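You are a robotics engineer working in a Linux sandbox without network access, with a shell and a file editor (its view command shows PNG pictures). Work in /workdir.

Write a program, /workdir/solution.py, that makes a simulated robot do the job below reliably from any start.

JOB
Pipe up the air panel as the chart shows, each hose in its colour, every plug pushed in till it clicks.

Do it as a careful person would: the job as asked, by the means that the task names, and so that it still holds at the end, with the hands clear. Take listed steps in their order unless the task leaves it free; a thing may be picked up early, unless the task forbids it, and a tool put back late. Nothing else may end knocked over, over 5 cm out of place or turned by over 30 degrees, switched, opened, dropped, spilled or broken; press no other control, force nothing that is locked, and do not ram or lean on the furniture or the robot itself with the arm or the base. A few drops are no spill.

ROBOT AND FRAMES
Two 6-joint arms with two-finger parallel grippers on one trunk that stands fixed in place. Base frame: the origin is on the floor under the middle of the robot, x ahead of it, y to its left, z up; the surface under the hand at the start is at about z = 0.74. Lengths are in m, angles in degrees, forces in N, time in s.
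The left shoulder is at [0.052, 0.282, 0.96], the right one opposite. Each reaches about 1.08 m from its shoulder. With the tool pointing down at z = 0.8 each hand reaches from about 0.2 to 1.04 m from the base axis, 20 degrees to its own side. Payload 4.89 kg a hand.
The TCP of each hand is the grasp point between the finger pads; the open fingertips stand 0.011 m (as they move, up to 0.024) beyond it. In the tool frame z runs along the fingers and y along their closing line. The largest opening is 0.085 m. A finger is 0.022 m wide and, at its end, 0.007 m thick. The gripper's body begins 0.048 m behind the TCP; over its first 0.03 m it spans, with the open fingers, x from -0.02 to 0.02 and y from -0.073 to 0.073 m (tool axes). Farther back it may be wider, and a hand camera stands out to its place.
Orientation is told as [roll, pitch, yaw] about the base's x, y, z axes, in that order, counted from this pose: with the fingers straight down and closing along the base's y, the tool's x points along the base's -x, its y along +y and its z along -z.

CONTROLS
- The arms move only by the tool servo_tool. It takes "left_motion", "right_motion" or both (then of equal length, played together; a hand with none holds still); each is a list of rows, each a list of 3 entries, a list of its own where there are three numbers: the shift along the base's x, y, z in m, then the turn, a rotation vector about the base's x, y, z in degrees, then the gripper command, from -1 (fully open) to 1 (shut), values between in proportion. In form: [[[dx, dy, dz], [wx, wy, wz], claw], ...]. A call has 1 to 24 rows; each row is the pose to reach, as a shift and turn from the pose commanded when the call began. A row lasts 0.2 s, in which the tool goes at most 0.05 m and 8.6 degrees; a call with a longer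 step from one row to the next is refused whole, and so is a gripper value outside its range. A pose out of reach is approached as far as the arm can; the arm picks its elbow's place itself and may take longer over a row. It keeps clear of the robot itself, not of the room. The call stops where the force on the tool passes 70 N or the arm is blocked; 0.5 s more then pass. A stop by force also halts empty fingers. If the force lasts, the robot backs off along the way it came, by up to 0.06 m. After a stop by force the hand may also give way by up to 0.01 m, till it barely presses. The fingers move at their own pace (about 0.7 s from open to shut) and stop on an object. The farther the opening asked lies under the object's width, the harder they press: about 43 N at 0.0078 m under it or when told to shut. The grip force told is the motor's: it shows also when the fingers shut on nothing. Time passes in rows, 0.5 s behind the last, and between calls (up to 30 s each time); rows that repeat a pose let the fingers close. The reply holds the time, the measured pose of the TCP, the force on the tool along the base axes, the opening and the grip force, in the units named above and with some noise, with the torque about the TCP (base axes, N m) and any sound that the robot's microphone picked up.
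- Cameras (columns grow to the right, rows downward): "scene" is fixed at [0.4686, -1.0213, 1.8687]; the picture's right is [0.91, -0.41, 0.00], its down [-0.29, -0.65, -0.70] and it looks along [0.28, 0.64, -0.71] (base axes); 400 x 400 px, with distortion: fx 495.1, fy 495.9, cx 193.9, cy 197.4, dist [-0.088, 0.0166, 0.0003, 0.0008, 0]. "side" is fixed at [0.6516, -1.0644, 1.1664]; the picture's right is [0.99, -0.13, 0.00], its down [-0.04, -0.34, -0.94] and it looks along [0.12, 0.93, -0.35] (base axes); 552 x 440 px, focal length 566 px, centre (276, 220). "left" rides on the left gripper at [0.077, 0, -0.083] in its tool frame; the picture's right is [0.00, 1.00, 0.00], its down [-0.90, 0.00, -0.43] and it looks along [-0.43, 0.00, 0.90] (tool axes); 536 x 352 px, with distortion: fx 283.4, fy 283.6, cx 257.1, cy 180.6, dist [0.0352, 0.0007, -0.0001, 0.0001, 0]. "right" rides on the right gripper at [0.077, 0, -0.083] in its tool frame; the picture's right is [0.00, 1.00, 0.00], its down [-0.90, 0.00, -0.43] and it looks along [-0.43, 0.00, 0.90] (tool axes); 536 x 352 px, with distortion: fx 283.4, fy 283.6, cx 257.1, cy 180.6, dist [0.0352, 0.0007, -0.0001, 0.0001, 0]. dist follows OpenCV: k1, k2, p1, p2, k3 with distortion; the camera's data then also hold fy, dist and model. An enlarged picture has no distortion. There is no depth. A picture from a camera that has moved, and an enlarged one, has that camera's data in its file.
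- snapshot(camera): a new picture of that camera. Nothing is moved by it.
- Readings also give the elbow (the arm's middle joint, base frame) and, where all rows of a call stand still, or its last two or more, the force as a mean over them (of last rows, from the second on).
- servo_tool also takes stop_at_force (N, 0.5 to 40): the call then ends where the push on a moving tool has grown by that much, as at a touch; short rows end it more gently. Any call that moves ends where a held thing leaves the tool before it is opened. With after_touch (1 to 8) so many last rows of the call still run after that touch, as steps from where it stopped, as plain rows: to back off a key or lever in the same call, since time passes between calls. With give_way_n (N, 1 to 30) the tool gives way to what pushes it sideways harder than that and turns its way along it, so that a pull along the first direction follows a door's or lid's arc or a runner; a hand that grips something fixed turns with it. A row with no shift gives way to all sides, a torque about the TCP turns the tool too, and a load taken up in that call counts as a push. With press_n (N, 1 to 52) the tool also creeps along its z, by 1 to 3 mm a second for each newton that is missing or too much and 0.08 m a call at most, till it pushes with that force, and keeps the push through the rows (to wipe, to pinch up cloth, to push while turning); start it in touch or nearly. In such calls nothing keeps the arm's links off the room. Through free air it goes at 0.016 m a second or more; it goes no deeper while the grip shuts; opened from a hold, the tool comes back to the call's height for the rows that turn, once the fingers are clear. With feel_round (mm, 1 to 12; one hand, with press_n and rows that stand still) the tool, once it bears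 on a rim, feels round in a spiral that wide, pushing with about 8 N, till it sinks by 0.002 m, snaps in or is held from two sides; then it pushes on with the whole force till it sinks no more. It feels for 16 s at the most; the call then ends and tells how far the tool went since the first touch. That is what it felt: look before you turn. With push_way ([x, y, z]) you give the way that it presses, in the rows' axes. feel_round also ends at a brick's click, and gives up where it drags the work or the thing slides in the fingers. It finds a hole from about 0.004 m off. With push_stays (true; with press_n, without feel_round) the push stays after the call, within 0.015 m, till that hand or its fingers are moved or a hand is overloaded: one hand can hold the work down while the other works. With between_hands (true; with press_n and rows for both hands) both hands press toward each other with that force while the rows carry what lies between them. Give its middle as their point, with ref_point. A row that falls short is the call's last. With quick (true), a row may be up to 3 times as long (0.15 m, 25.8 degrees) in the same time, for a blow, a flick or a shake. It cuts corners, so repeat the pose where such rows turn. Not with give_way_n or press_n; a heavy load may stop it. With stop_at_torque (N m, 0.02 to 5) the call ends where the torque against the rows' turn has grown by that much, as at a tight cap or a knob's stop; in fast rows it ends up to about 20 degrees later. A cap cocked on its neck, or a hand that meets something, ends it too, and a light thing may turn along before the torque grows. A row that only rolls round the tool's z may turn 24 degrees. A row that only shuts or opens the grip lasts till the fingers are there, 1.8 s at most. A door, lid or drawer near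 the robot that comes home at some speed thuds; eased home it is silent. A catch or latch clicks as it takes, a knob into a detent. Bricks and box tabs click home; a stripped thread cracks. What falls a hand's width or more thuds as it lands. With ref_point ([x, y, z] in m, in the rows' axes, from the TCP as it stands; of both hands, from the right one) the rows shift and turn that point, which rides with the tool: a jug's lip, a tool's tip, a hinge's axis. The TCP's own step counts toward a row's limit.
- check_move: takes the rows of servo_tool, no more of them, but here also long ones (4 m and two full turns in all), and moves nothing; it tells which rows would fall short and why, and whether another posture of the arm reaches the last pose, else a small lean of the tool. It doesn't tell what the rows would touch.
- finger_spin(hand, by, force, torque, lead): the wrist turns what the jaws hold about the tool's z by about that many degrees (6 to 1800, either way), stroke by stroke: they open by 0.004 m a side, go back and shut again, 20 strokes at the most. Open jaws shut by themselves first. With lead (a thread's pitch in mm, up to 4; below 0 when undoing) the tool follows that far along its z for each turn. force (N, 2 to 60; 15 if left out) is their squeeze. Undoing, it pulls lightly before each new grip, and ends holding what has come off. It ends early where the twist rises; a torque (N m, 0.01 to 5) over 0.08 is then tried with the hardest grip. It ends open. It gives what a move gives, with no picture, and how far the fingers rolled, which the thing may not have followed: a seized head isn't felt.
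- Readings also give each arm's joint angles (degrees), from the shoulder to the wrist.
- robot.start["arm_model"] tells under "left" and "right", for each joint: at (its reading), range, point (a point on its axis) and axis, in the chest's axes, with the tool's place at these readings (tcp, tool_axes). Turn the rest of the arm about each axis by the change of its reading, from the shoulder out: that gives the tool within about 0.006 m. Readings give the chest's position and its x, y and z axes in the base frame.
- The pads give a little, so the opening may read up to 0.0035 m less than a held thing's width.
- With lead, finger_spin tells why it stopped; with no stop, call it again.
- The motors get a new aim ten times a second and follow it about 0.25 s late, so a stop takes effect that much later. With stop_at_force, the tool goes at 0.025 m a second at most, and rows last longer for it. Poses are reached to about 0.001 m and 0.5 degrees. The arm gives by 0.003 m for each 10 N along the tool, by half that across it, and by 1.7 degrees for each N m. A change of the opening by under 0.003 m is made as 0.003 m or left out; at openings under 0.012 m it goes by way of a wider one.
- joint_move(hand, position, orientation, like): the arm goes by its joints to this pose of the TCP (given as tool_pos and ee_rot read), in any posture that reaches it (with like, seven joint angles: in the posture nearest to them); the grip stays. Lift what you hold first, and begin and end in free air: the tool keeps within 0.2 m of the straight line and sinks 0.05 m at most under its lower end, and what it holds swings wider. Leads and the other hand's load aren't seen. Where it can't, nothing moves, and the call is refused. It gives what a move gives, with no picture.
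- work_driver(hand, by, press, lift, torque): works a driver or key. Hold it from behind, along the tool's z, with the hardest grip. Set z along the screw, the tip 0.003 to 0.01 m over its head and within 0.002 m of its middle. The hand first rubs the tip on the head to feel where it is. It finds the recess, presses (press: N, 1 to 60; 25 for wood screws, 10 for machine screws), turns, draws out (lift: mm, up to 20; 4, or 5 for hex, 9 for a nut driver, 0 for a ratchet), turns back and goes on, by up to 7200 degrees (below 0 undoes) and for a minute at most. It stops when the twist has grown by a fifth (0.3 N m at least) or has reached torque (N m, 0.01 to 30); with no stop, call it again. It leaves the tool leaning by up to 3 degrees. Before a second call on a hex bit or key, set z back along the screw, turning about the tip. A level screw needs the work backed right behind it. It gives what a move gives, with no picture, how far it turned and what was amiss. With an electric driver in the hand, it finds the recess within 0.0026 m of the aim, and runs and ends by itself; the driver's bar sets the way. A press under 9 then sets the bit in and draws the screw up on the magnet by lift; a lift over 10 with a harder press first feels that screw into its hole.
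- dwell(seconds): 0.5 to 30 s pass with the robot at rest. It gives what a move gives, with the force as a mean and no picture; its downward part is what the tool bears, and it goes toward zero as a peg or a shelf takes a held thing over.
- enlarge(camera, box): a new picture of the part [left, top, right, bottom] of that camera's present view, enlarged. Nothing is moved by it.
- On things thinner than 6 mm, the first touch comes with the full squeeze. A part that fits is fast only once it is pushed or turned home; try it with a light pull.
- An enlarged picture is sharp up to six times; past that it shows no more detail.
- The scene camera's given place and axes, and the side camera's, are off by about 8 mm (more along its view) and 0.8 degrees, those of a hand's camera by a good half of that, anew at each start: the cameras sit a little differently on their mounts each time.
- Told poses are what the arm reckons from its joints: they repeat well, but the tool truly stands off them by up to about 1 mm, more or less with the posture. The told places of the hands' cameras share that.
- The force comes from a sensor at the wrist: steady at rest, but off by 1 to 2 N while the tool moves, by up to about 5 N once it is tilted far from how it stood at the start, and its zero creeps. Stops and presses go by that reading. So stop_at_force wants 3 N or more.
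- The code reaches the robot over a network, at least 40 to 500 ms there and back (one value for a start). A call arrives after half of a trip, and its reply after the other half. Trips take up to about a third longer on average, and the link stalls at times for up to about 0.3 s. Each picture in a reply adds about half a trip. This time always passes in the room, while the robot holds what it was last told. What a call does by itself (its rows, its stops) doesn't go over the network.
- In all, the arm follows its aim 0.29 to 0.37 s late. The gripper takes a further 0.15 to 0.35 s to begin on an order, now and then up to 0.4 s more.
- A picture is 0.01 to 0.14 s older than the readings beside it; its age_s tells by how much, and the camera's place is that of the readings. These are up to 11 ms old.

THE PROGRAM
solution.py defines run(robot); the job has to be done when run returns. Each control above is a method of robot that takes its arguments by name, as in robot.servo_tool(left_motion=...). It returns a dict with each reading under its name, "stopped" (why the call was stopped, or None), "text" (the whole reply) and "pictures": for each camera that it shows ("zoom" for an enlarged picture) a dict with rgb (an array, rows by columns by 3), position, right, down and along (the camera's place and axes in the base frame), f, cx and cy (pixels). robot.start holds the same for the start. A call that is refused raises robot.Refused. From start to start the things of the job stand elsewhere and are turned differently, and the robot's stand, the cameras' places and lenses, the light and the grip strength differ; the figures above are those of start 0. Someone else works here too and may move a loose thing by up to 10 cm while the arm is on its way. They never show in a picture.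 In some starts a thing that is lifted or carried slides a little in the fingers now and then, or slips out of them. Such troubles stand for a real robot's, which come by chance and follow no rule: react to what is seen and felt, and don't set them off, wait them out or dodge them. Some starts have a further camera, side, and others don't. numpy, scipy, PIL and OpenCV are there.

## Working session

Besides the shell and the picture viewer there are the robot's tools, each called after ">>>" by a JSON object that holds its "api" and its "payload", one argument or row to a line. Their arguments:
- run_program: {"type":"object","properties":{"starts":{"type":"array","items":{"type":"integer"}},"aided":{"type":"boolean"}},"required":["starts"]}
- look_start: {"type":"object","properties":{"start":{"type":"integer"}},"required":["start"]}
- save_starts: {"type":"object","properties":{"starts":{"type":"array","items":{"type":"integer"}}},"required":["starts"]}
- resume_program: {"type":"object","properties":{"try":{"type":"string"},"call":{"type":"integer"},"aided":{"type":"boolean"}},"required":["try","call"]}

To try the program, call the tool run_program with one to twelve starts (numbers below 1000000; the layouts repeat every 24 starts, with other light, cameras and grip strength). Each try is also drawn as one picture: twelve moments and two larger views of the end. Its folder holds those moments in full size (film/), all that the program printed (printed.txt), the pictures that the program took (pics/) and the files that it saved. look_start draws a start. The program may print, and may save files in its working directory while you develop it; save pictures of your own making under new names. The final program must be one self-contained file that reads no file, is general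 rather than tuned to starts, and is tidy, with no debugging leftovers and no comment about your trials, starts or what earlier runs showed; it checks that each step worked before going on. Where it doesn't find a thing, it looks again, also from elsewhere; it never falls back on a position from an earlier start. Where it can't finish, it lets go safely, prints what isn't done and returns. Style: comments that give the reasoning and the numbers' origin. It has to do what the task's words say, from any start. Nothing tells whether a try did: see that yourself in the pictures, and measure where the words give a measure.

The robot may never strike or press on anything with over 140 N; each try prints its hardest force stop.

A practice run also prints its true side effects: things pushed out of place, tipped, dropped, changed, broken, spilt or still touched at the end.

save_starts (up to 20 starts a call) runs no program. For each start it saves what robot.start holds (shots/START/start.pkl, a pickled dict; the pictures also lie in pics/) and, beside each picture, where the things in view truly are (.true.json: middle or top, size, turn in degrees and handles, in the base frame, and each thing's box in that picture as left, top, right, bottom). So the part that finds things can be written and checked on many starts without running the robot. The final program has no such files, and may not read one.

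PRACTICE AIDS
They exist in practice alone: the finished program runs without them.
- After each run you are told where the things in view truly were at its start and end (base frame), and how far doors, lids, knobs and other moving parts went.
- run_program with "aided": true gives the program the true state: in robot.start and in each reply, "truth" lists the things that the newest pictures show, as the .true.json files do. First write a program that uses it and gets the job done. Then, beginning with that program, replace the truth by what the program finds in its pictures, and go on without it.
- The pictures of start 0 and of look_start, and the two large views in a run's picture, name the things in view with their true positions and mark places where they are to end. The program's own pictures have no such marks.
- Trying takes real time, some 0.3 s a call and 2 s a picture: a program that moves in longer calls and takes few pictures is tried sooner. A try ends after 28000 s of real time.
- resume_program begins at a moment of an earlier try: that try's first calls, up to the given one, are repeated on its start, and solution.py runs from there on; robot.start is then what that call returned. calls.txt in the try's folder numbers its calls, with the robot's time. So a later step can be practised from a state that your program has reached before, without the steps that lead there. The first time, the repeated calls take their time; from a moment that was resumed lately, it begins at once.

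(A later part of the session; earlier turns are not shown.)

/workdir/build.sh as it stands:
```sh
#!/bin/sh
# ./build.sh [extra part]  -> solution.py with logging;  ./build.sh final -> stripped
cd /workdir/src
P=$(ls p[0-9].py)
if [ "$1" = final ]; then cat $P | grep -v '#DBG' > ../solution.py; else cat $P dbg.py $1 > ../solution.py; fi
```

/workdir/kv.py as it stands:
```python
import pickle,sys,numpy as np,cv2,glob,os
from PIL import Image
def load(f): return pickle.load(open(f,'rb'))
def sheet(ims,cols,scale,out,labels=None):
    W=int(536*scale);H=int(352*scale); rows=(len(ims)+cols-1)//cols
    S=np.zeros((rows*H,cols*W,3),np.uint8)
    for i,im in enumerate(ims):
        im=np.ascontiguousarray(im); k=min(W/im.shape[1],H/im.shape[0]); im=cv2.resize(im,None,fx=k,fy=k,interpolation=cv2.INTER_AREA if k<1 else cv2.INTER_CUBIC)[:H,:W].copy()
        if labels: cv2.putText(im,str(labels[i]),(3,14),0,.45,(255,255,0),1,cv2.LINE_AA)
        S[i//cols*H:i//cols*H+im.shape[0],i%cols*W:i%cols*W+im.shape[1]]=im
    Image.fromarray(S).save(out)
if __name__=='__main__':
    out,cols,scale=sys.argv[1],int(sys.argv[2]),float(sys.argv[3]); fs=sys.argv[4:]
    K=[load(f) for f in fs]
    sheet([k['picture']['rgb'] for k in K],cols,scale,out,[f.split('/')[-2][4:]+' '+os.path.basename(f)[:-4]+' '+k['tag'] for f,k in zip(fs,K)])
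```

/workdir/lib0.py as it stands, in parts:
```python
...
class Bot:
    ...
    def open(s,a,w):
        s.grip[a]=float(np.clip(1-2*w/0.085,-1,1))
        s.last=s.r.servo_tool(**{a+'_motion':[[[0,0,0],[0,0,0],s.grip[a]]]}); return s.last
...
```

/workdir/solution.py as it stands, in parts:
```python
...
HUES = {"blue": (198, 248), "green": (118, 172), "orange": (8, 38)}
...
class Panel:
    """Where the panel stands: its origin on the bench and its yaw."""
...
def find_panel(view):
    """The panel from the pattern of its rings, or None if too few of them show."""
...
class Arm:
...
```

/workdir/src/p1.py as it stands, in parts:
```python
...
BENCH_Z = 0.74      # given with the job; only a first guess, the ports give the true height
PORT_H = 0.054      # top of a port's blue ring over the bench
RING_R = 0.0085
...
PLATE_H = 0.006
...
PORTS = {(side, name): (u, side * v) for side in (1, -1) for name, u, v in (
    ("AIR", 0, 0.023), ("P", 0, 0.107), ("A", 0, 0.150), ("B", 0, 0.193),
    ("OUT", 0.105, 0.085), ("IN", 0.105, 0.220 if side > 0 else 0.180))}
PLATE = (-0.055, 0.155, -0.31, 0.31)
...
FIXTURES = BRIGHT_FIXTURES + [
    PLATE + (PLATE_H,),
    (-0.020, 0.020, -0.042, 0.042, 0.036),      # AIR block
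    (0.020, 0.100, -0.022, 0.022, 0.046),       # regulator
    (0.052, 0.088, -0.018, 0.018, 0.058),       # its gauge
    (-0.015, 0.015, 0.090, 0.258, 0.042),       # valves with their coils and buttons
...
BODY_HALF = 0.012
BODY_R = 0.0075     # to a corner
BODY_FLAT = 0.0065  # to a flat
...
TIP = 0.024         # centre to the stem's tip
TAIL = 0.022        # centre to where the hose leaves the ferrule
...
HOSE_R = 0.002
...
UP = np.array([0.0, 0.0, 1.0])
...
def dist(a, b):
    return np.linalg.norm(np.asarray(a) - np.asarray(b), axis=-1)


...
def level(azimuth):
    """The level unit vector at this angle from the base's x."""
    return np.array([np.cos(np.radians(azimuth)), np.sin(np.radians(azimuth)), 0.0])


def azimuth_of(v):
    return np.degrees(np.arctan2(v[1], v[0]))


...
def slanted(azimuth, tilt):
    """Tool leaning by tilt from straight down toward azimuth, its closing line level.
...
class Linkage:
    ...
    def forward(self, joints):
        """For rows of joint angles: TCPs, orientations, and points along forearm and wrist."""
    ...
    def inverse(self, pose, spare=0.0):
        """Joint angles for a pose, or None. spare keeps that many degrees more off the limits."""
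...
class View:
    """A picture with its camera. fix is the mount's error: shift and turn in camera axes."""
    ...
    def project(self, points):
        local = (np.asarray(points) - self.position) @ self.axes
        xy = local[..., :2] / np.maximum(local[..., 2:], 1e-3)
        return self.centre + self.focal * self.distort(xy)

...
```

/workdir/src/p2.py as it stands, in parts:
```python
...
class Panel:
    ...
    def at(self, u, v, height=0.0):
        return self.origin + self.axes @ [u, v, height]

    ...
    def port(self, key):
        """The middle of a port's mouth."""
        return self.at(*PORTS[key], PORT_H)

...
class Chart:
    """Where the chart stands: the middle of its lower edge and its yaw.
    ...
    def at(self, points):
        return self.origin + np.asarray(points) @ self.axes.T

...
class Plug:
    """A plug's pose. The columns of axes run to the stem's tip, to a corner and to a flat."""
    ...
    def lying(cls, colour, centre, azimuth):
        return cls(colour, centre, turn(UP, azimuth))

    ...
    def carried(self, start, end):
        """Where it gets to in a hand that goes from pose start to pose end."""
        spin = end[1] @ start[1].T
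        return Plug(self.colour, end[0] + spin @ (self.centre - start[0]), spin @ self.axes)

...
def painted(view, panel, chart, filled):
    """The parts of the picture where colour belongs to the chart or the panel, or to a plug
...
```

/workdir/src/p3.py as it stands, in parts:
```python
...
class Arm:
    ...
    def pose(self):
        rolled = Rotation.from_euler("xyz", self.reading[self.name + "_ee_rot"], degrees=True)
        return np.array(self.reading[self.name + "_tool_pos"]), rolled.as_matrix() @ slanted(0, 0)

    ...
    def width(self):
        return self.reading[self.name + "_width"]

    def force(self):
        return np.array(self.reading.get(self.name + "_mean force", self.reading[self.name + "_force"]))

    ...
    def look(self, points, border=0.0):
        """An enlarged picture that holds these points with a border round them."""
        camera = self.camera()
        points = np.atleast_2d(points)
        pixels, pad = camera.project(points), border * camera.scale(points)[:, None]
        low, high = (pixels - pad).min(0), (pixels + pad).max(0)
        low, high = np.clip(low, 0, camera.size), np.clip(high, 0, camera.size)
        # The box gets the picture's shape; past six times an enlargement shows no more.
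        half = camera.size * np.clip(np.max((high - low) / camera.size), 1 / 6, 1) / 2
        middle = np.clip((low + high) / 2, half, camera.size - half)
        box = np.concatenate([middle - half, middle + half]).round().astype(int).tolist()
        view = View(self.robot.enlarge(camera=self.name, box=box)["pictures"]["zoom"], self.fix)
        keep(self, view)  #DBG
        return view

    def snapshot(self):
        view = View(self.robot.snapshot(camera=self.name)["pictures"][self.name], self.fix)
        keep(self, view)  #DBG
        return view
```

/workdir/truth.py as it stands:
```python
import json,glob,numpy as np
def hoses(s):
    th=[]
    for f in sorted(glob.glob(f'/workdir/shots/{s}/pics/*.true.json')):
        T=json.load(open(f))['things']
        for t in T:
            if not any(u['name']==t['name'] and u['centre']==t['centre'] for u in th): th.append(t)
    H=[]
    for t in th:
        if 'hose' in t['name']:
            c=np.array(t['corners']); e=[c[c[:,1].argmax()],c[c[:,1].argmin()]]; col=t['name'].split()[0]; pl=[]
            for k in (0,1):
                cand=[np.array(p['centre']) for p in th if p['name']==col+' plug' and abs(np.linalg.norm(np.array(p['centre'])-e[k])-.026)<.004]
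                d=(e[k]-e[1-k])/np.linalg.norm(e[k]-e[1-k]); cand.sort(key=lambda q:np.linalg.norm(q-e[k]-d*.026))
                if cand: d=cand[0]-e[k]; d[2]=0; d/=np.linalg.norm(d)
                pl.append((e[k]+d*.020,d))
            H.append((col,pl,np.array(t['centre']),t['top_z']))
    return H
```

View /workdir/tmp/m.png

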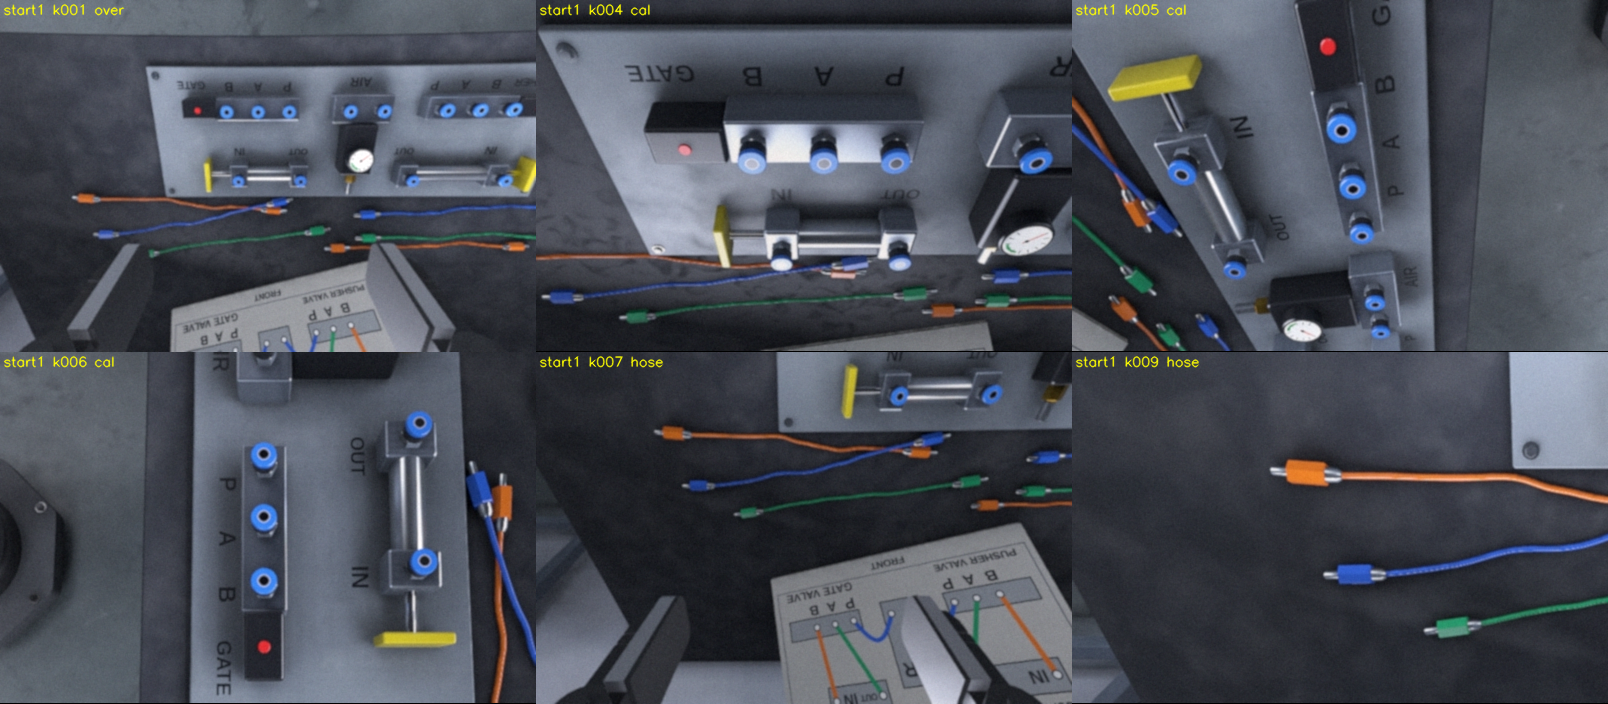

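View /workdir/tmp/m2.png

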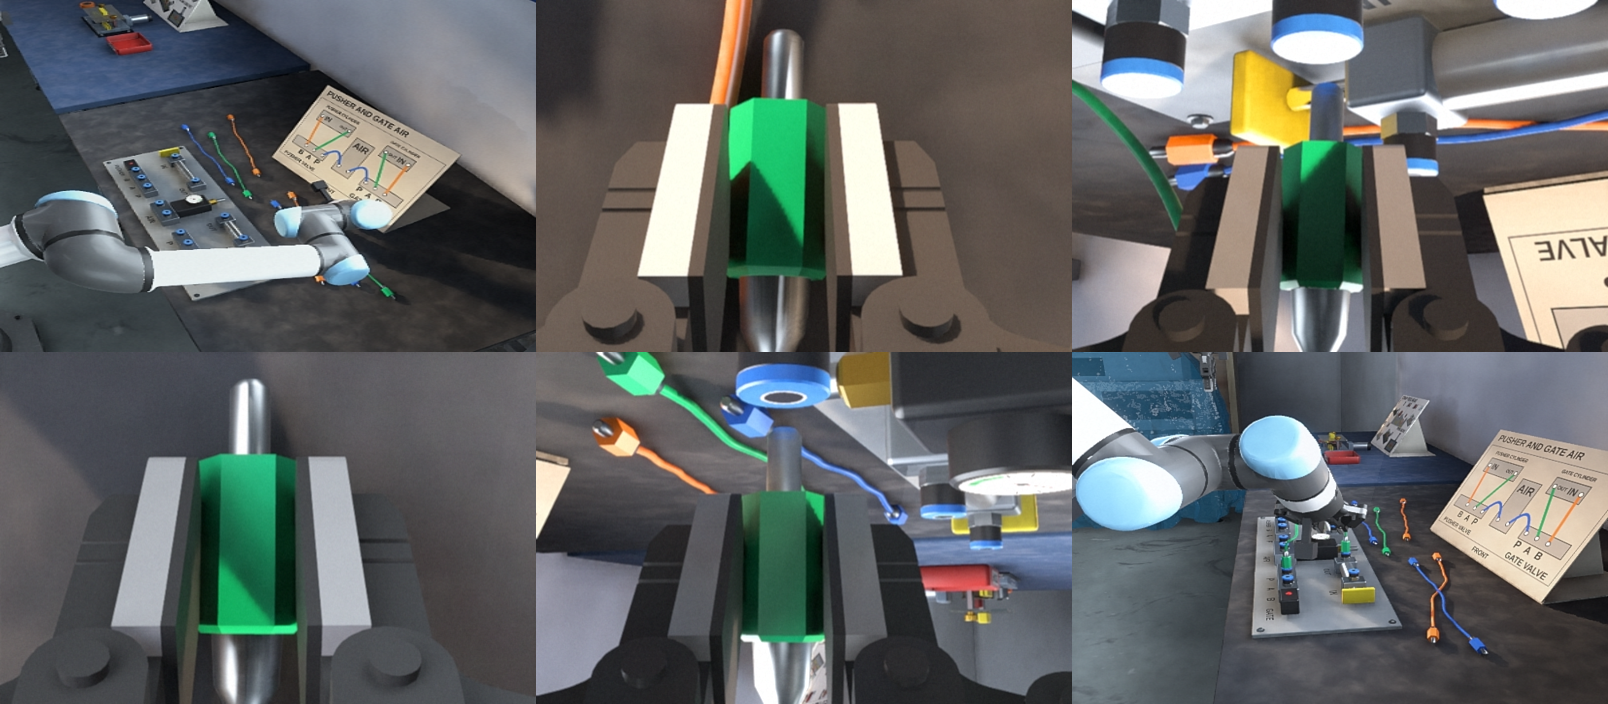

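View /workdir/runs/008_start0/film.png

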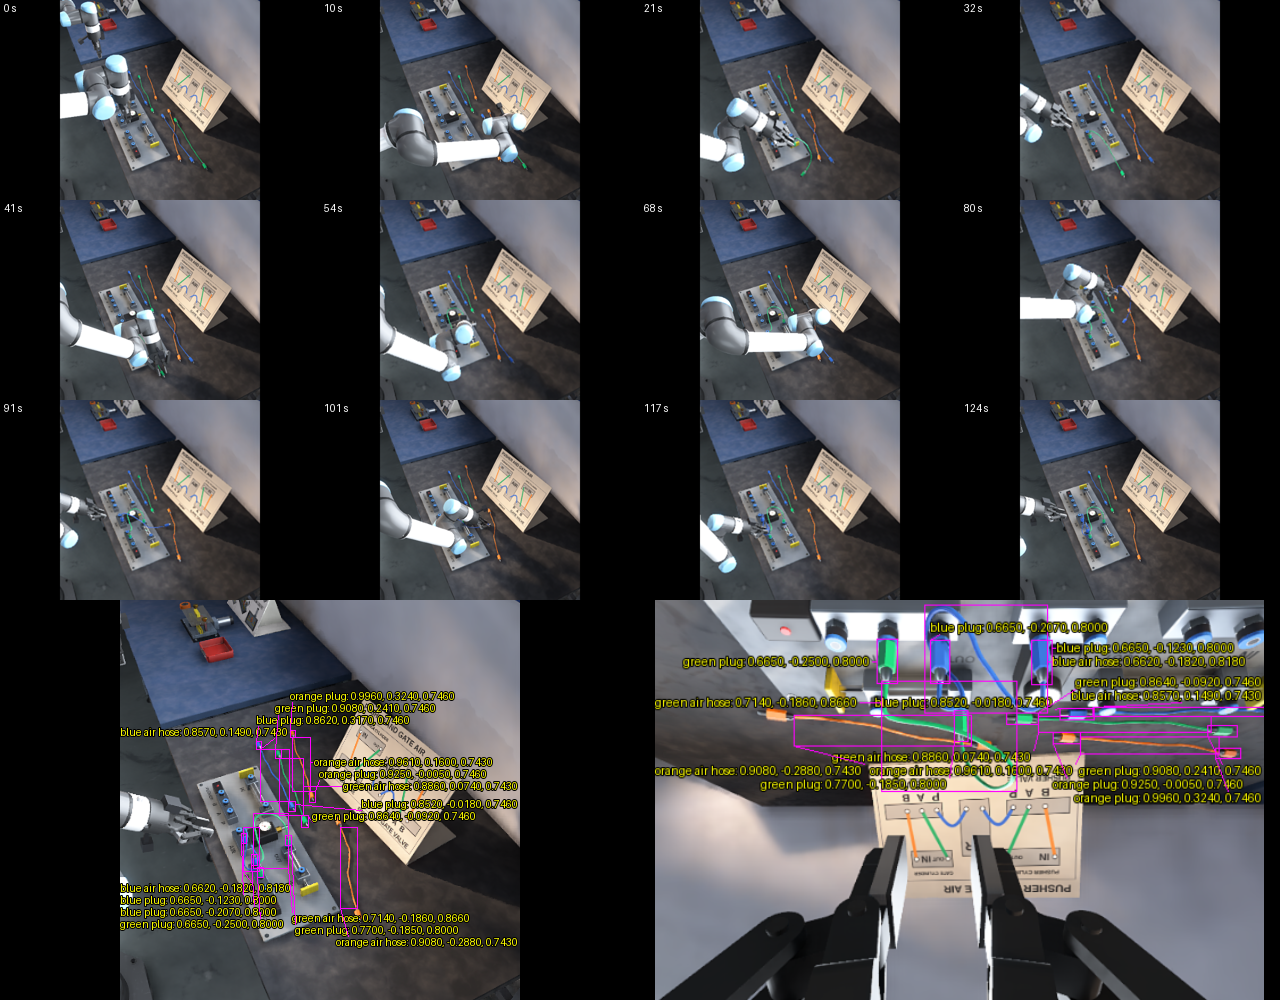

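```bash
cd /workdir; cat > src/p4.py <<'E'


# ---------------------------------------------------------------------------------------------
# Keeping clear of things, and choosing a grasp
# ---------------------------------------------------------------------------------------------

PAD_HALF = 0.011    # half a finger's width, given with the robot
PAD_END = 0.024     # how far the nearly shut fingertips stand beyond the TCP, likewise
PAD_THICK = 0.007
ARCH_H = 0.21       # how high a fitted hose may stand over the bench


def hand_spheres(opening):
    """Spheres (x, y, z, radius; tool axes) that fill the hand, sized from pictures of it."""
    half = opening / 2
    finger = [(x, half + PAD_THICK / 2, z, 0.004) for x in (-0.007, 0.007) for z in (0.020, 0.012, 0.004, -0.004)]
    finger += [(0, half + 0.010, -0.022, 0.013), (0, half + 0.012, -0.042, 0.017),
               (0, 0.035 + 0.3 * half, -0.060, 0.020), (0, 0.045, -0.080, 0.020)]
    body = [(0, 0, z, 0.042) for z in (-0.10, -0.13, -0.16)] + [(0, 0, z, 0.05) for z in (-0.19, -0.24)]
    camera = [(0.084, 0, -0.098, 0.024), (0.055, 0, -0.120, 0.015), (-0.043, 0, -0.106, 0.022)]
    return np.concatenate([finger, np.array(finger) * [1, -1, 1, 1], body, camera])


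def box_gap(points, low, high):
    """Distance from points to boxes; below 0 inside."""
    out = np.maximum(low - points, points - high)
    return np.linalg.norm(np.maximum(out, 0), axis=-1) + np.minimum(out.max(-1), 0)


class Room:
    """What is known of the bench: the panel, the chart, and which ports hold which colour."""
    # Bench and plate count as this much lower, so that fingertips that just touch them have as
    # much clearance as is asked of everything else.
    SINK = 0.004

    def __init__(self):
        self.panel = self.chart = None
        self.filled = {}

    def gap(self, points, but=None):
        """Distance from each point to the nearest hard thing, leaving out the port but."""
        if self.panel is None:
            return points[..., 2] - BENCH_Z - ARCH_H
        local = self.panel.local(points)
        boxes = np.array(FIXTURES + [PLATE + (PLATE_H - self.SINK,)])
        low = np.column_stack([boxes[:, 0], boxes[:, 2], -np.ones(len(boxes))])
        gaps = [local[..., 2] + self.SINK, box_gap(local[..., None, :], low, boxes[:, [1, 3, 4]]).min(-1)]
        for key, place in PORTS.items():
            if key != but:
                top = PORT_H + (BODY_HALF + TAIL if key in self.filled else 0)
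                polar = np.stack([dist(local[..., :2], place), local[..., 2]], -1)
                gaps.append(box_gap(polar, -1, np.array([RING_R + 0.001, top])))
        if self.chart:
            # The board, with 0.15 behind it for its prop.
            half = Chart.WIDTH / 2
            gaps.append(box_gap((points - self.chart.origin) @ self.chart.axes,
                                np.array([0, -half, 0]), np.array([0.15, half, Chart.HEIGHT])))
        return np.min(gaps, axis=0)

    def clearance(self, arm, joints, opening, but=None):
        """For rows of joint angles, how near the arm and its hand come to anything."""
        tcp, axes, limb = arm.linkage.forward(joints)
        spheres = hand_spheres(opening)
        centres = tcp[:, None] + spheres[:, :3] @ axes.transpose(0, 2, 1)
        return np.minimum((self.gap(centres, but) - spheres[:, 3]).min(1), self.gap(limb).min(1) - 0.05)

    def room_at(self, arm, pose, opening, spare=0.0, but=None):
        """The clearance at a pose; -1 if the arm can't get there."""
        joints = arm.linkage.inverse(pose, spare)
        return -1.0 if joints is None else self.clearance(arm, joints, opening, but)[0]

    def hidden(self, view):
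        return painted(view, self.panel, self.chart, self.filled)


class Grasp:
    """A way to take a lying plug with the closing line level.

    twist is the hand's azimuth from the way the hose leaves. With little twist and the hand
    leaning back over the hose by about 45 degrees, the plug can go straight to its port. Any
    other grasp only serves to shift it. A plug that lies askew is turned by the closing jaws.
    """

    def __init__(self, plug, twist, tilt, play, over):
        self.plug, self.twist, self.tilt = plug, twist, tilt
        skew = np.radians(abs((twist + 90) % 180 - 90))
        self.opening = 2 * (BODY_R * np.cos(skew) + BODY_HALF * np.sin(skew) + play)
        self.direct = abs(twist) <= 20 and tilt <= -32 and not over
        azimuth = azimuth_of(-plug.axis) + twist
        axes = slanted(azimuth, tilt)
        # The fingertips' lowest part goes beside the body's middle, 0.5 mm over what it lies on.
        # For plugging in it goes 4 mm farther back, so that no finger reaches past the body.
        p = plug.centre + 0.004 * self.direct * level(azimuth)
        p = p - axes @ [PAD_HALF * np.clip(tilt / 45, -1, 1), 0, PAD_END]
        lowest = min((axes @ [x, 0, PAD_END])[2] for x in (-PAD_HALF, PAD_HALF))
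        p[2] = plug.centre[2] - BODY_FLAT + 0.0005 + over - lowest
        self.pose = p, axes

    def in_hand(self):
        """The plug as it should sit once the jaws have shut, in tool axes."""
        p, axes = self.pose
        across = axes[:, 1]
        centre = self.plug.centre - across * ((self.plug.centre - p) @ across)
        axis = self.plug.axis * [1, 1, 0]
        plug = Plug.lying(self.plug.colour, centre, azimuth_of(axis - across * (axis @ across)))
        return plug.carried(self.pose, (np.zeros(3), np.eye(3)))

    def caught(self, clutter, margin):
        """How many of these points the fingers would come down on or sweep up."""
        x, y, z = ((clutter - self.pose[0]) @ self.pose[1]).T
        return np.sum((np.abs(x) < PAD_HALF + margin) & (z < PAD_END + margin)
                      & (np.abs(y) < self.opening / 2 + PAD_THICK + margin))


def clutter_round(plug, plugs, hoses):
    """Points on top of whatever else lies near a plug."""
    points = [np.zeros((0, 3))]
    for colour, hose in hoses.items():
        along, aside, _ = ((hose - plug.centre) @ plug.axes).T
        own = (np.abs(aside) < 0.013) & (along < 0.02) & (colour == plug.colour)
        points.append(hose[~own] + UP * HOSE_R)
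    shape = [[x, y, 0.003] for x in np.linspace(-BODY_HALF, BODY_HALF, 7) for y in (-BODY_R, 0, BODY_R)]
    shape += [[x, 0, 0.003] for x in (-TAIL, -0.017, 0.018, TIP)]
    for other in plugs:
        if dist(other.centre, plug.centre) > 0.008:
            points.append(Plug.lying(other.colour, other.centre, azimuth_of(other.axis)).at(shape))
    points = np.concatenate(points)
    return points[dist(points, plug.centre) < 0.06]


def best_grasp(arm, room, plug, clutter, penalty):
    """The cheapest grasp of a plug that the arm can make, and its cost; (inf, None) if none.

    Shifting a plug first costs 3; grazing a neighbour costs less than that, catching it more.
    penalty(grasp) adds to the cost.
    """
    options = []
    for twist, tilt, play, over in itertools.product(
            [t + flip for t in (0, 10, -10, 20, -20, 32, -32, 45, -45) for flip in (0, 180)],
            (-45, -40, -33, -20, 0, 15, 30), (0.005, 0.0025), (0, 2 * HOSE_R)):
        # Fingertips that stay over a neighbour hose only grip well if they stand upright.
        if not over or tilt == 0:
            grasp = Grasp(plug, twist, tilt, play, over)
            cost = 0.04 * abs((twist + 90) % 180 - 90) + 0.5 * (play < 0.004) + 1.5 * (over > 0)
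            cost += 0.06 * (tilt + 45) if grasp.direct else 3 + 0.01 * abs(tilt + 10)
            options.append((cost + penalty(grasp), grasp))
    best = np.inf, None
    for cost, grasp in sorted(options, key=lambda option: option[0]):
        if cost >= best[0]:
            break
        above = grasp.pose[0] + 0.03 * UP, grasp.pose[1]
        gap = min(room.room_at(arm, pose, grasp.opening, 1) for pose in (grasp.pose, above))
        if gap > 0.003:
            hit, near = grasp.caught(clutter, 0), grasp.caught(clutter, 0.0015)
            cost += 4 * min(hit / 3, 1) + 0.1 * hit + 0.7 * min(near / 3, 1)
            cost += 0.5 * (arm.linkage.inverse(grasp.pose, 4) is None)
            best = min(best, (cost, grasp), key=lambda option: option[0])
    return best
E
python3 - <<'E'
import re
s=open('/workdir/src/p1.py').read()
s=s.replace("    PLATE + (PLATE_H,),\n","")
open('/workdir/src/p1.py','w').write(s)
E
cat > src/dbg.py <<'E'


_N = [0]
TAG = ['']
_T = [0.0]
np.set_printoptions(precision=4, suppress=True, linewidth=200)
def note(*a):
    with open('log.txt', 'a') as f: print(f'[{_T[0]:.1f}]', *a, file=f)
def log(arm, n, options):
    r = arm.reading; _T[0] = r['time']
    note(f"   {arm.name[0]} n={n} {options or ''} p={r[arm.name+'_tool_pos']} q={np.round(arm.joints()).astype(int).tolist()} F={arm.force().round(1).tolist()} w={arm.width()} {r.get('heard','')} {(r['stopped'] or '')[:160]}")
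def keep(arm, view, reply):
    _N[0] += 1
    view.n = _N[0]
    pickle.dump(dict(picture=view.picture, fix=arm.fix, pose=arm.pose(), arm=arm.name, tag=TAG[0], width=arm.width(), mount=arm.mount, time=arm.reading['time'], truth=reply.get('truth')), open(f"k{_N[0]:03d}.pkl", "wb"))
    note(f"   pic k{_N[0]:03d} {TAG[0]}")
def dump(**k):
    with open('dump.pkl', 'ab') as f: pickle.dump(dict(k, n=_N[0], time=_T[0]), f)
def pl(p): return p.colour, p.centre, p.axes
def watch_side(arm, tag):
    TAG[0] = tag
    cam = 'scene'
    v = View(arm.robot.start['pictures'][cam]); c = v.project(arm.pose()[0] * [1, 1, 0] + [0, 0, .85]); h = 65
    c = np.clip(c, h, v.size - h)
    r = arm.robot.enlarge(camera=cam, box=[int(x) for x in (*(c - h), *(c + h))]); keep(arm, View(r['pictures']['zoom']), r)
E
python3 - <<'E'
s=open('/workdir/src/p3.py').read()
s=s.replace('''        view = View(self.robot.enlarge(camera=self.name, box=box)["pictures"]["zoom"], self.fix)
        keep(self, view)  #DBG
''','''        reply = self.robot.enlarge(camera=self.name, box=box)
        view = View(reply["pictures"]["zoom"], self.fix)
        keep(self, view, reply)  #DBG
''').replace('''        view = View(self.robot.snapshot(camera=self.name)["pictures"][self.name], self.fix)
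        keep(self, view)  #DBG
''','''        reply = self.robot.snapshot(camera=self.name)
        view = View(reply["pictures"][self.name], self.fix)
        keep(self, view, reply)  #DBG
''')
open('/workdir/src/p3.py','w').write(s)
E
./build.sh; python3 - <<'E'
import json,glob
T=json.load(open(sorted(glob.glob('/workdir/shots/1/pics/*scene.true.json'))[0]))
for t in T['things']:
    if t['name'] in('blue air hose',) or 'plug' not in t['name'] and 'hose' not in t['name']: print(t)
print(T.keys())
E
ls shots; grep -n "mean force\|heard" -r runs/008_start0/printed.txt runs/009_start0/printed.txt | head -20 | cut -c1-420; cat runs/009_start0/printed.txt | cut -c1-600
```

```text
{'name': 'blue air hose', 'centre': [0.899, 0.158, 0.743], 'corners': [[0.892, 0.3, 0.746], [0.892, 0.3, 0.746], [0.906, 0.017, 0.746], [0.906, 0.017, 0.746]], 'top_z': 0.746, 'box': [158, 127, 182, 176]}
{'name': 'blue air hose', 'centre': [0.921, -0.319, 0.744], 'corners': [[0.885, -0.182, 0.749], [0.885, -0.182, 0.749], [0.947, -0.458, 0.746], [0.947, -0.458, 0.746]], 'top_z': 0.749, 'box': [192, 225, 251, 308]}
dict_keys(['time_s', 'things'])
0
1
10
11
12
13
14
15
16
17
18
19
2
20
21
22
23
3
4
5
6
7
8
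9
runs/008_start0/printed.txt:4:ins 28.6 [0.6463, -0.2391, 0.8186] [0.0, -45.9, -30.4] F [1.3, -1.1, 1.5] T [0.05, 0.03, 0.03] w 0.0149 42.5 q [ 16.5  38.6 119.3 193.1 121.6  36.6] stopped in row 2 (right hand): the force on the tool changed by as much as was asked; the commanded pose now lies on the row's line, as far along as the tool got {'heard': 'snap'}
runs/008_start0/printed.txt:11:ins 54.5 [0.7636, -0.2028, 0.8163] [-0.1, -50.8, 70.4] F [0.9, 1.0, 2.4] T [-0.1, 0.14, 0.02] w 0.0149 42.9 q [ -8.4  44.7  99.2 157.4  40.6 -72.4] stopped in row 2 (right hand): the force on the tool changed by as much as was asked; the commanded pose now lies on the row's line, as far along as the tool got {'heard': 'snap'}
runs/008_start0/printed.txt:15:ins 87.8 [0.6464, -0.1227, 0.8183] [-0.1, -45.6, -0.3] F [1.1, -1.4, 4.1] T [0.06, 0.17, 0.03] w 0.0149 43.2 q [ 20.6  40.4 118.  202.1 104.9  15. ] stopped in row 2 (right hand): the force on the tool changed by as much as was asked; the commanded pose now lies on the row's line, as far along as the tool got {'heard': 'snap'}
runs/008_start0/printed.txt:22:ins 116.9 [0.6453, -0.2068, 0.8161] [0.4, -50.9, -0.5] F [2.8, -0.9, 2.2] T [0.01, 0.09, 0.0] w 0.0149 43.0 q [ 10.9  42.1 125.9 218.4  98.5   7.3] stopped in row 2 (right hand): the force on the tool changed by as much as was asked; the commanded pose now lies on the row's line, as far along as the tool got {'heard': 'snap'}
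STOP stopped in row 1 (right hand): the force on the tool changed by as much as was asked; the commanded pose now lies on the row's line, as far along as the tool got
d2 [ 1.9  2.1 -4.3] [0.3, 0.9, 2.3] None stopped in row 1 (right hand): the force on the tool changed by as much as was asked; the commanded pose now lies on the row's line, as far along as the tool got
STOP stopped in row 1 (right hand): the force on the tool changed by as much as was asked; the commanded pose now lies on the row's line, as far along as the tool got
d3 [ 2.2  3.  -4. ] [0.9, 0.1, 2.1] None stopped in row 1 (right hand): the force on the tool changed by as much as was asked; the commanded pose now lies on the row's line, as far along as the tool got
STOP stopped in row 1 (right hand): the force on the tool changed by as much as was asked; the commanded pose now lies on the row's line, as far along as the tool got
d4 [ 2.2  3.2 -4. ] [0.8, 0.7, 2.2] None stopped in row 1 (right hand): the force on the tool changed by as much as was asked; the commanded pose now lies on the row's line, as far along as the tool got
STOP stopped in row 1 (right hand): the force on the tool changed by as much as was asked; the commanded pose now lies on the row's line, as far along as the tool got
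-d3 [-2.5 -2.2 -4.3] [1.0, 0.3, 2.1] None stopped in row 1 (right hand): the force on the tool changed by as much as was asked; the commanded pose now lies on the row's line, as far along as the tool got
STOP stopped in row 1 (right hand): the force on the tool changed by as much as was asked; the commanded pose now lies on the row's line, as far along as the tool got
s3 [-1.7  1.9 -4.3] [1.3, 0.5, 2.5] None stopped in row 1 (right hand): the force on the tool changed by as much as was asked; the commanded pose now lies on the row's line, as far along as the tool got
STOP stopped in row 1 (right hand): the force on the tool changed by as much as was asked; the commanded pose now lies on the row's line, as far along as the tool got
s5 [-2.7  3.4 -4.2] [1.4, 0.7, 3.6] None stopped in row 1 (right hand): the force on the tool changed by as much as was asked; the commanded pose now lies on the row's line, as far along as the tool got
[{'name': 'green plug', 'centre': [0.766, -0.181, 0.816], 'size': [0.013, 0.015, 0.036], 'yaw': 44.0, 'tilt': 2, 'foot_top_z': [0.798, 0.834]}]
STOP stopped in row 1 (right hand): the force on the tool changed by as much as was asked; the commanded pose now lies on the row's line, as far along as the tool got
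[ 0.1 -0.7 -9.6]
6 [ 3.   2.2 -7.9] [0.1, -0.5, -2.9] None stopped in row 1 (right hand): the force on the tool changed by as much as was asked; the commanded pose now lies on the row's line, as far along as the tool got
STOP stopped in row 1 (right hand): the force on the tool changed by as much as was asked; the commanded pose now lies on the row's line, as far along as the tool got
[ 0.3  0.1 -6.7]
12 [ 6.2  6.  -3.8] [0.0, 0.1, 1.4] None stopped in row 1 (right hand): the force on the tool changed by as much as was asked; the commanded pose now lies on the row's line, as far along as the tool got
[{'name': 'green plug', 'centre': [0.773, -0.183, 0.817], 'size': [0.013, 0.015, 0.036], 'yaw': 43.0, 'tilt': 13, 'foot_top_z': [0.798, 0.836]}]
STOP stopped in row 1 (right hand): the force on the tool changed by as much as was asked; the commanded pose now lies on the row's line, as far along as the tool got
[-0.  -0.5 -4.5]
touch [-1.4 -1.9 -8.2] [1.3, 0.4, 2.1] None stopped in row 1 (right hand): the force on the tool changed by as much as was asked; the commanded pose now lies on the row's line, as far along as the tool got
[ -3.9  -4.3 -14.5]
feel 64.1 [0.751, -0.2045, 0.8188] [1.2, -54.6, 44.5] F [-0.46, -0.1, 11.66] T [-0.09, 0.16, -0.04] w 0.0 31.6 q [ -6.3  46.6 109.7 197.1  49.8 -35.9] stopped in row 2 (right hand): it sank and bears again, or is held from two sides; the commanded pose is now the measured one {'the right tool went since the first touch': [-0.0038, -0.0037, -0.0098]}
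[{'name': 'green plug', 'centre': [0.84, -0.084, 0.748], 'size': [0.013, 0.015, 0.036], 'yaw': 6.0, 'tilt': 75, 'foot_top_z': [0.736, 0.76]}]
```

```bash
cd /workdir; cat > t10.py <<'E'
from solution import *
from kv import *
from truth import hoses
import time
class Fake:
    Refused=Exception
    def __init__(s,n): s.start=pickle.load(open(f'shots/{n}/start.pkl','rb'))
CH=load('tmp/chart010.pkl'); L={}
for n in range(24):
    r=Fake(n); P=None
    for cam in ('right','left','scene'):
        P=P or find_panel(View(r.start['pictures'][cam]))
    if P is None: print(n,'nopanel'); continue
    o=np.array([.665 if P.origin[0]<.69 else .715, round(P.origin[1]/.05)*.05,.74]); room=Room(); room.panel=Panel(o,0)
    if f'runs/010_start{n}' in CH: room.chart=Chart(*CH[f'runs/010_start{n}'])
    arms={s:Arm(r,'left' if s>0 else 'right') for s in(1,-1)}
    H=hoses(n); L[n]=o; out=[]; t=time.time()
    plugs=[Plug.lying(c,[*p[:2],.7465],azimuth_of(a)) for c,pl,_,_ in H for p,a in pl]
    hs={c:[] for c in HUES}
    for c,pl,ce,_ in H:
        e=[p-a*.022 for p,a in pl]; s=np.linspace(0,1,150)[:,None]; b=[e[0],e[0]-pl[0][1]*.09,e[1]-pl[1][1]*.09,e[1]]
        hs[c].append(((1-s)**3*b[0]+3*s*(1-s)**2*b[1]+3*s*s*(1-s)*b[2]+s**3*b[3])*[1,1,0]+[0,0,.742])
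    hs={c:np.concatenate(v) for c,v in hs.items()}
    for s in (-1,1):
      for col in HUES:
        i=max((i for i,h in enumerate(H) if h[0]==col),key=lambda i:s*H[i][2][1])
        res=[best_grasp(arms[s],room,p,clutter_round(p,plugs,hs),lambda g:0) for p in plugs[2*i:2*i+2]]
        c,g=min(res,key=lambda x:x[0])
        out.append(f"{c:4.1f}{'D' if g.direct else 'f'}({g.twist},{g.tilt})" if g else f'NONE {plugs[2*i].centre[:2]}{plugs[2*i+1].centre[:2]}')
    print(n,o[:2],' '.join(f'{x:15s}' for x in out),round(time.time()-t,1))
pickle.dump(L,open('tmp/origins.pkl','wb'))
E
python3 t10.py
```

```text
0 [ 0.665 -0.1  ]  0.0D(0,-45)     0.0D(0,-45)     0.0D(0,-45)     0.0D(0,-45)     0.0D(0,-45)     0.4D(-10,-45)  0.3
1 [ 0.715 -0.05 ]  0.0D(0,-45)     0.4D(-10,-45)   0.0D(0,-45)     0.0D(0,-45)     0.4D(-10,-45)   0.8D(20,-45)   1.0
2 [ 0.665 -0.05 ]  0.0D(0,-45)     0.0D(0,-45)     0.0D(0,-45)     0.0D(0,-45)     0.0D(0,-45)     0.0D(0,-45)    0.3
3 [ 0.715 -0.1  ]  0.0D(0,-45)     0.0D(0,-45)     0.8D(-20,-45)   0.0D(0,-45)     0.0D(0,-45)     0.8D(-20,-45)  0.3
4 [ 0.665 -0.15 ]  0.0D(0,-45)     0.8D(20,-45)    0.0D(0,-45)     0.4D(-10,-45)   0.0D(0,-45)     5.0f(225,-33)  0.5
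5 [0.715 0.   ]  0.8D(-20,-45)   0.8D(20,-45)    0.0D(0,-45)     0.0D(0,-45)     0.0D(0,-45)     0.4D(-10,-45)  0.3
6 [ 0.715 -0.1  ]  0.0D(0,-45)     1.3D(-20,-45)   0.0D(0,-45)     0.0D(0,-45)     0.6D(10,-45)    0.0D(0,-45)    0.3
7 [0.715 0.   ]  0.0D(0,-45)     4.6f(-32,-45)   0.0D(0,-45)     0.0D(0,-45)     0.3D(0,-40)     5.1f(45,-40)   0.5
8 [ 0.715 -0.1  ]  0.0D(0,-45)     1.3D(-20,-45)   0.0D(0,-45)     0.0D(0,-45)     0.0D(0,-45)     3.6f(190,-33)  0.7
9 [ 0.715 -0.15 ]  4.6f(32,-45)    0.0D(0,-45)     0.0D(0,-45)     4.0f(200,-33)   0.8D(20,-45)    4.6f(212,-45)  0.3
10 [0.665 0.   ]  0.0D(0,-45)     0.0D(0,-45)     0.0D(0,-45)     0.0D(0,-45)     0.0D(0,-45)     0.4D(-10,-45)  0.5
11 [ 0.665 -0.1  ]  0.0D(0,-45)     0.0D(0,-45)     0.0D(0,-45)     0.0D(0,-45)     0.0D(0,-45)     0.4D(-10,-45)  0.9
12 [ 0.665 -0.1  ]  0.0D(0,-45)     0.4D(-10,-45)   0.0D(0,-45)     0.0D(0,-45)     0.4D(-10,-45)   0.0D(0,-45)    0.3
13 [ 0.665 -0.1  ]  0.0D(0,-45)     0.0D(0,-45)     0.0D(0,-45)     0.0D(0,-45)     0.4D(-10,-45)   0.8D(-20,-45)  0.3
14 [0.715 0.   ]  0.0D(0,-45)     4.5f(32,-33)    0.0D(0,-45)     0.3D(0,-40)     0.0D(0,-45)     0.8D(-20,-45)  0.4
15 [ 0.665 -0.1  ]  0.0D(0,-45)     0.0D(0,-45)     0.0D(0,-45)     0.0D(0,-45)     0.0D(0,-45)     0.4D(-10,-45)  0.3
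16 [ 0.665 -0.1  ]  0.0D(0,-45)     0.0D(0,-45)     0.0D(0,-45)     0.0D(0,-45)     0.8D(20,-45)    0.0D(0,-45)    0.3
17 [ 0.665 -0.1  ]  0.0D(0,-45)     0.0D(0,-45)     0.0D(0,-45)     0.4D(10,-45)    0.0D(0,-45)     0.4D(-10,-45)  0.8
18 [ 0.715 -0.15 ]  0.0D(0,-45)     0.0D(0,-45)     0.4D(-10,-45)   0.0D(0,-45)     3.1f(180,-20)   3.1f(180,-20)  0.6
19 [ 0.665 -0.15 ]  0.0D(0,-45)     0.0D(0,-45)     0.0D(0,-45)     0.0D(0,-45)     0.0D(0,-45)     0.4D(-10,-45)  0.8
20 [ 0.715 -0.05 ]  0.0D(0,-45)     0.8D(-20,-45)   0.0D(0,-45)     0.0D(0,-45)     0.0D(0,-45)     5.1f(-45,-40)  0.5
21 [ 0.715 -0.15 ]  0.0D(0,-45)     0.0D(0,-45)     0.0D(0,-45)     0.0D(0,-45)     0.4D(-10,-45)   5.1f(225,-40)  0.6
22 [ 0.715 -0.05 ]  0.0D(0,-45)     0.8D(-20,-45)   4.5f(32,-33)    0.0D(0,-45)     0.0D(0,-45)     4.0f(200,-33)  0.5
23 [ 0.715 -0.05 ]  0.0D(0,-45)     0.4D(10,-45)    0.0D(0,-45)     0.4D(10,-45)    0.0D(0,-45)     0.0D(0,-45)    1.1
```

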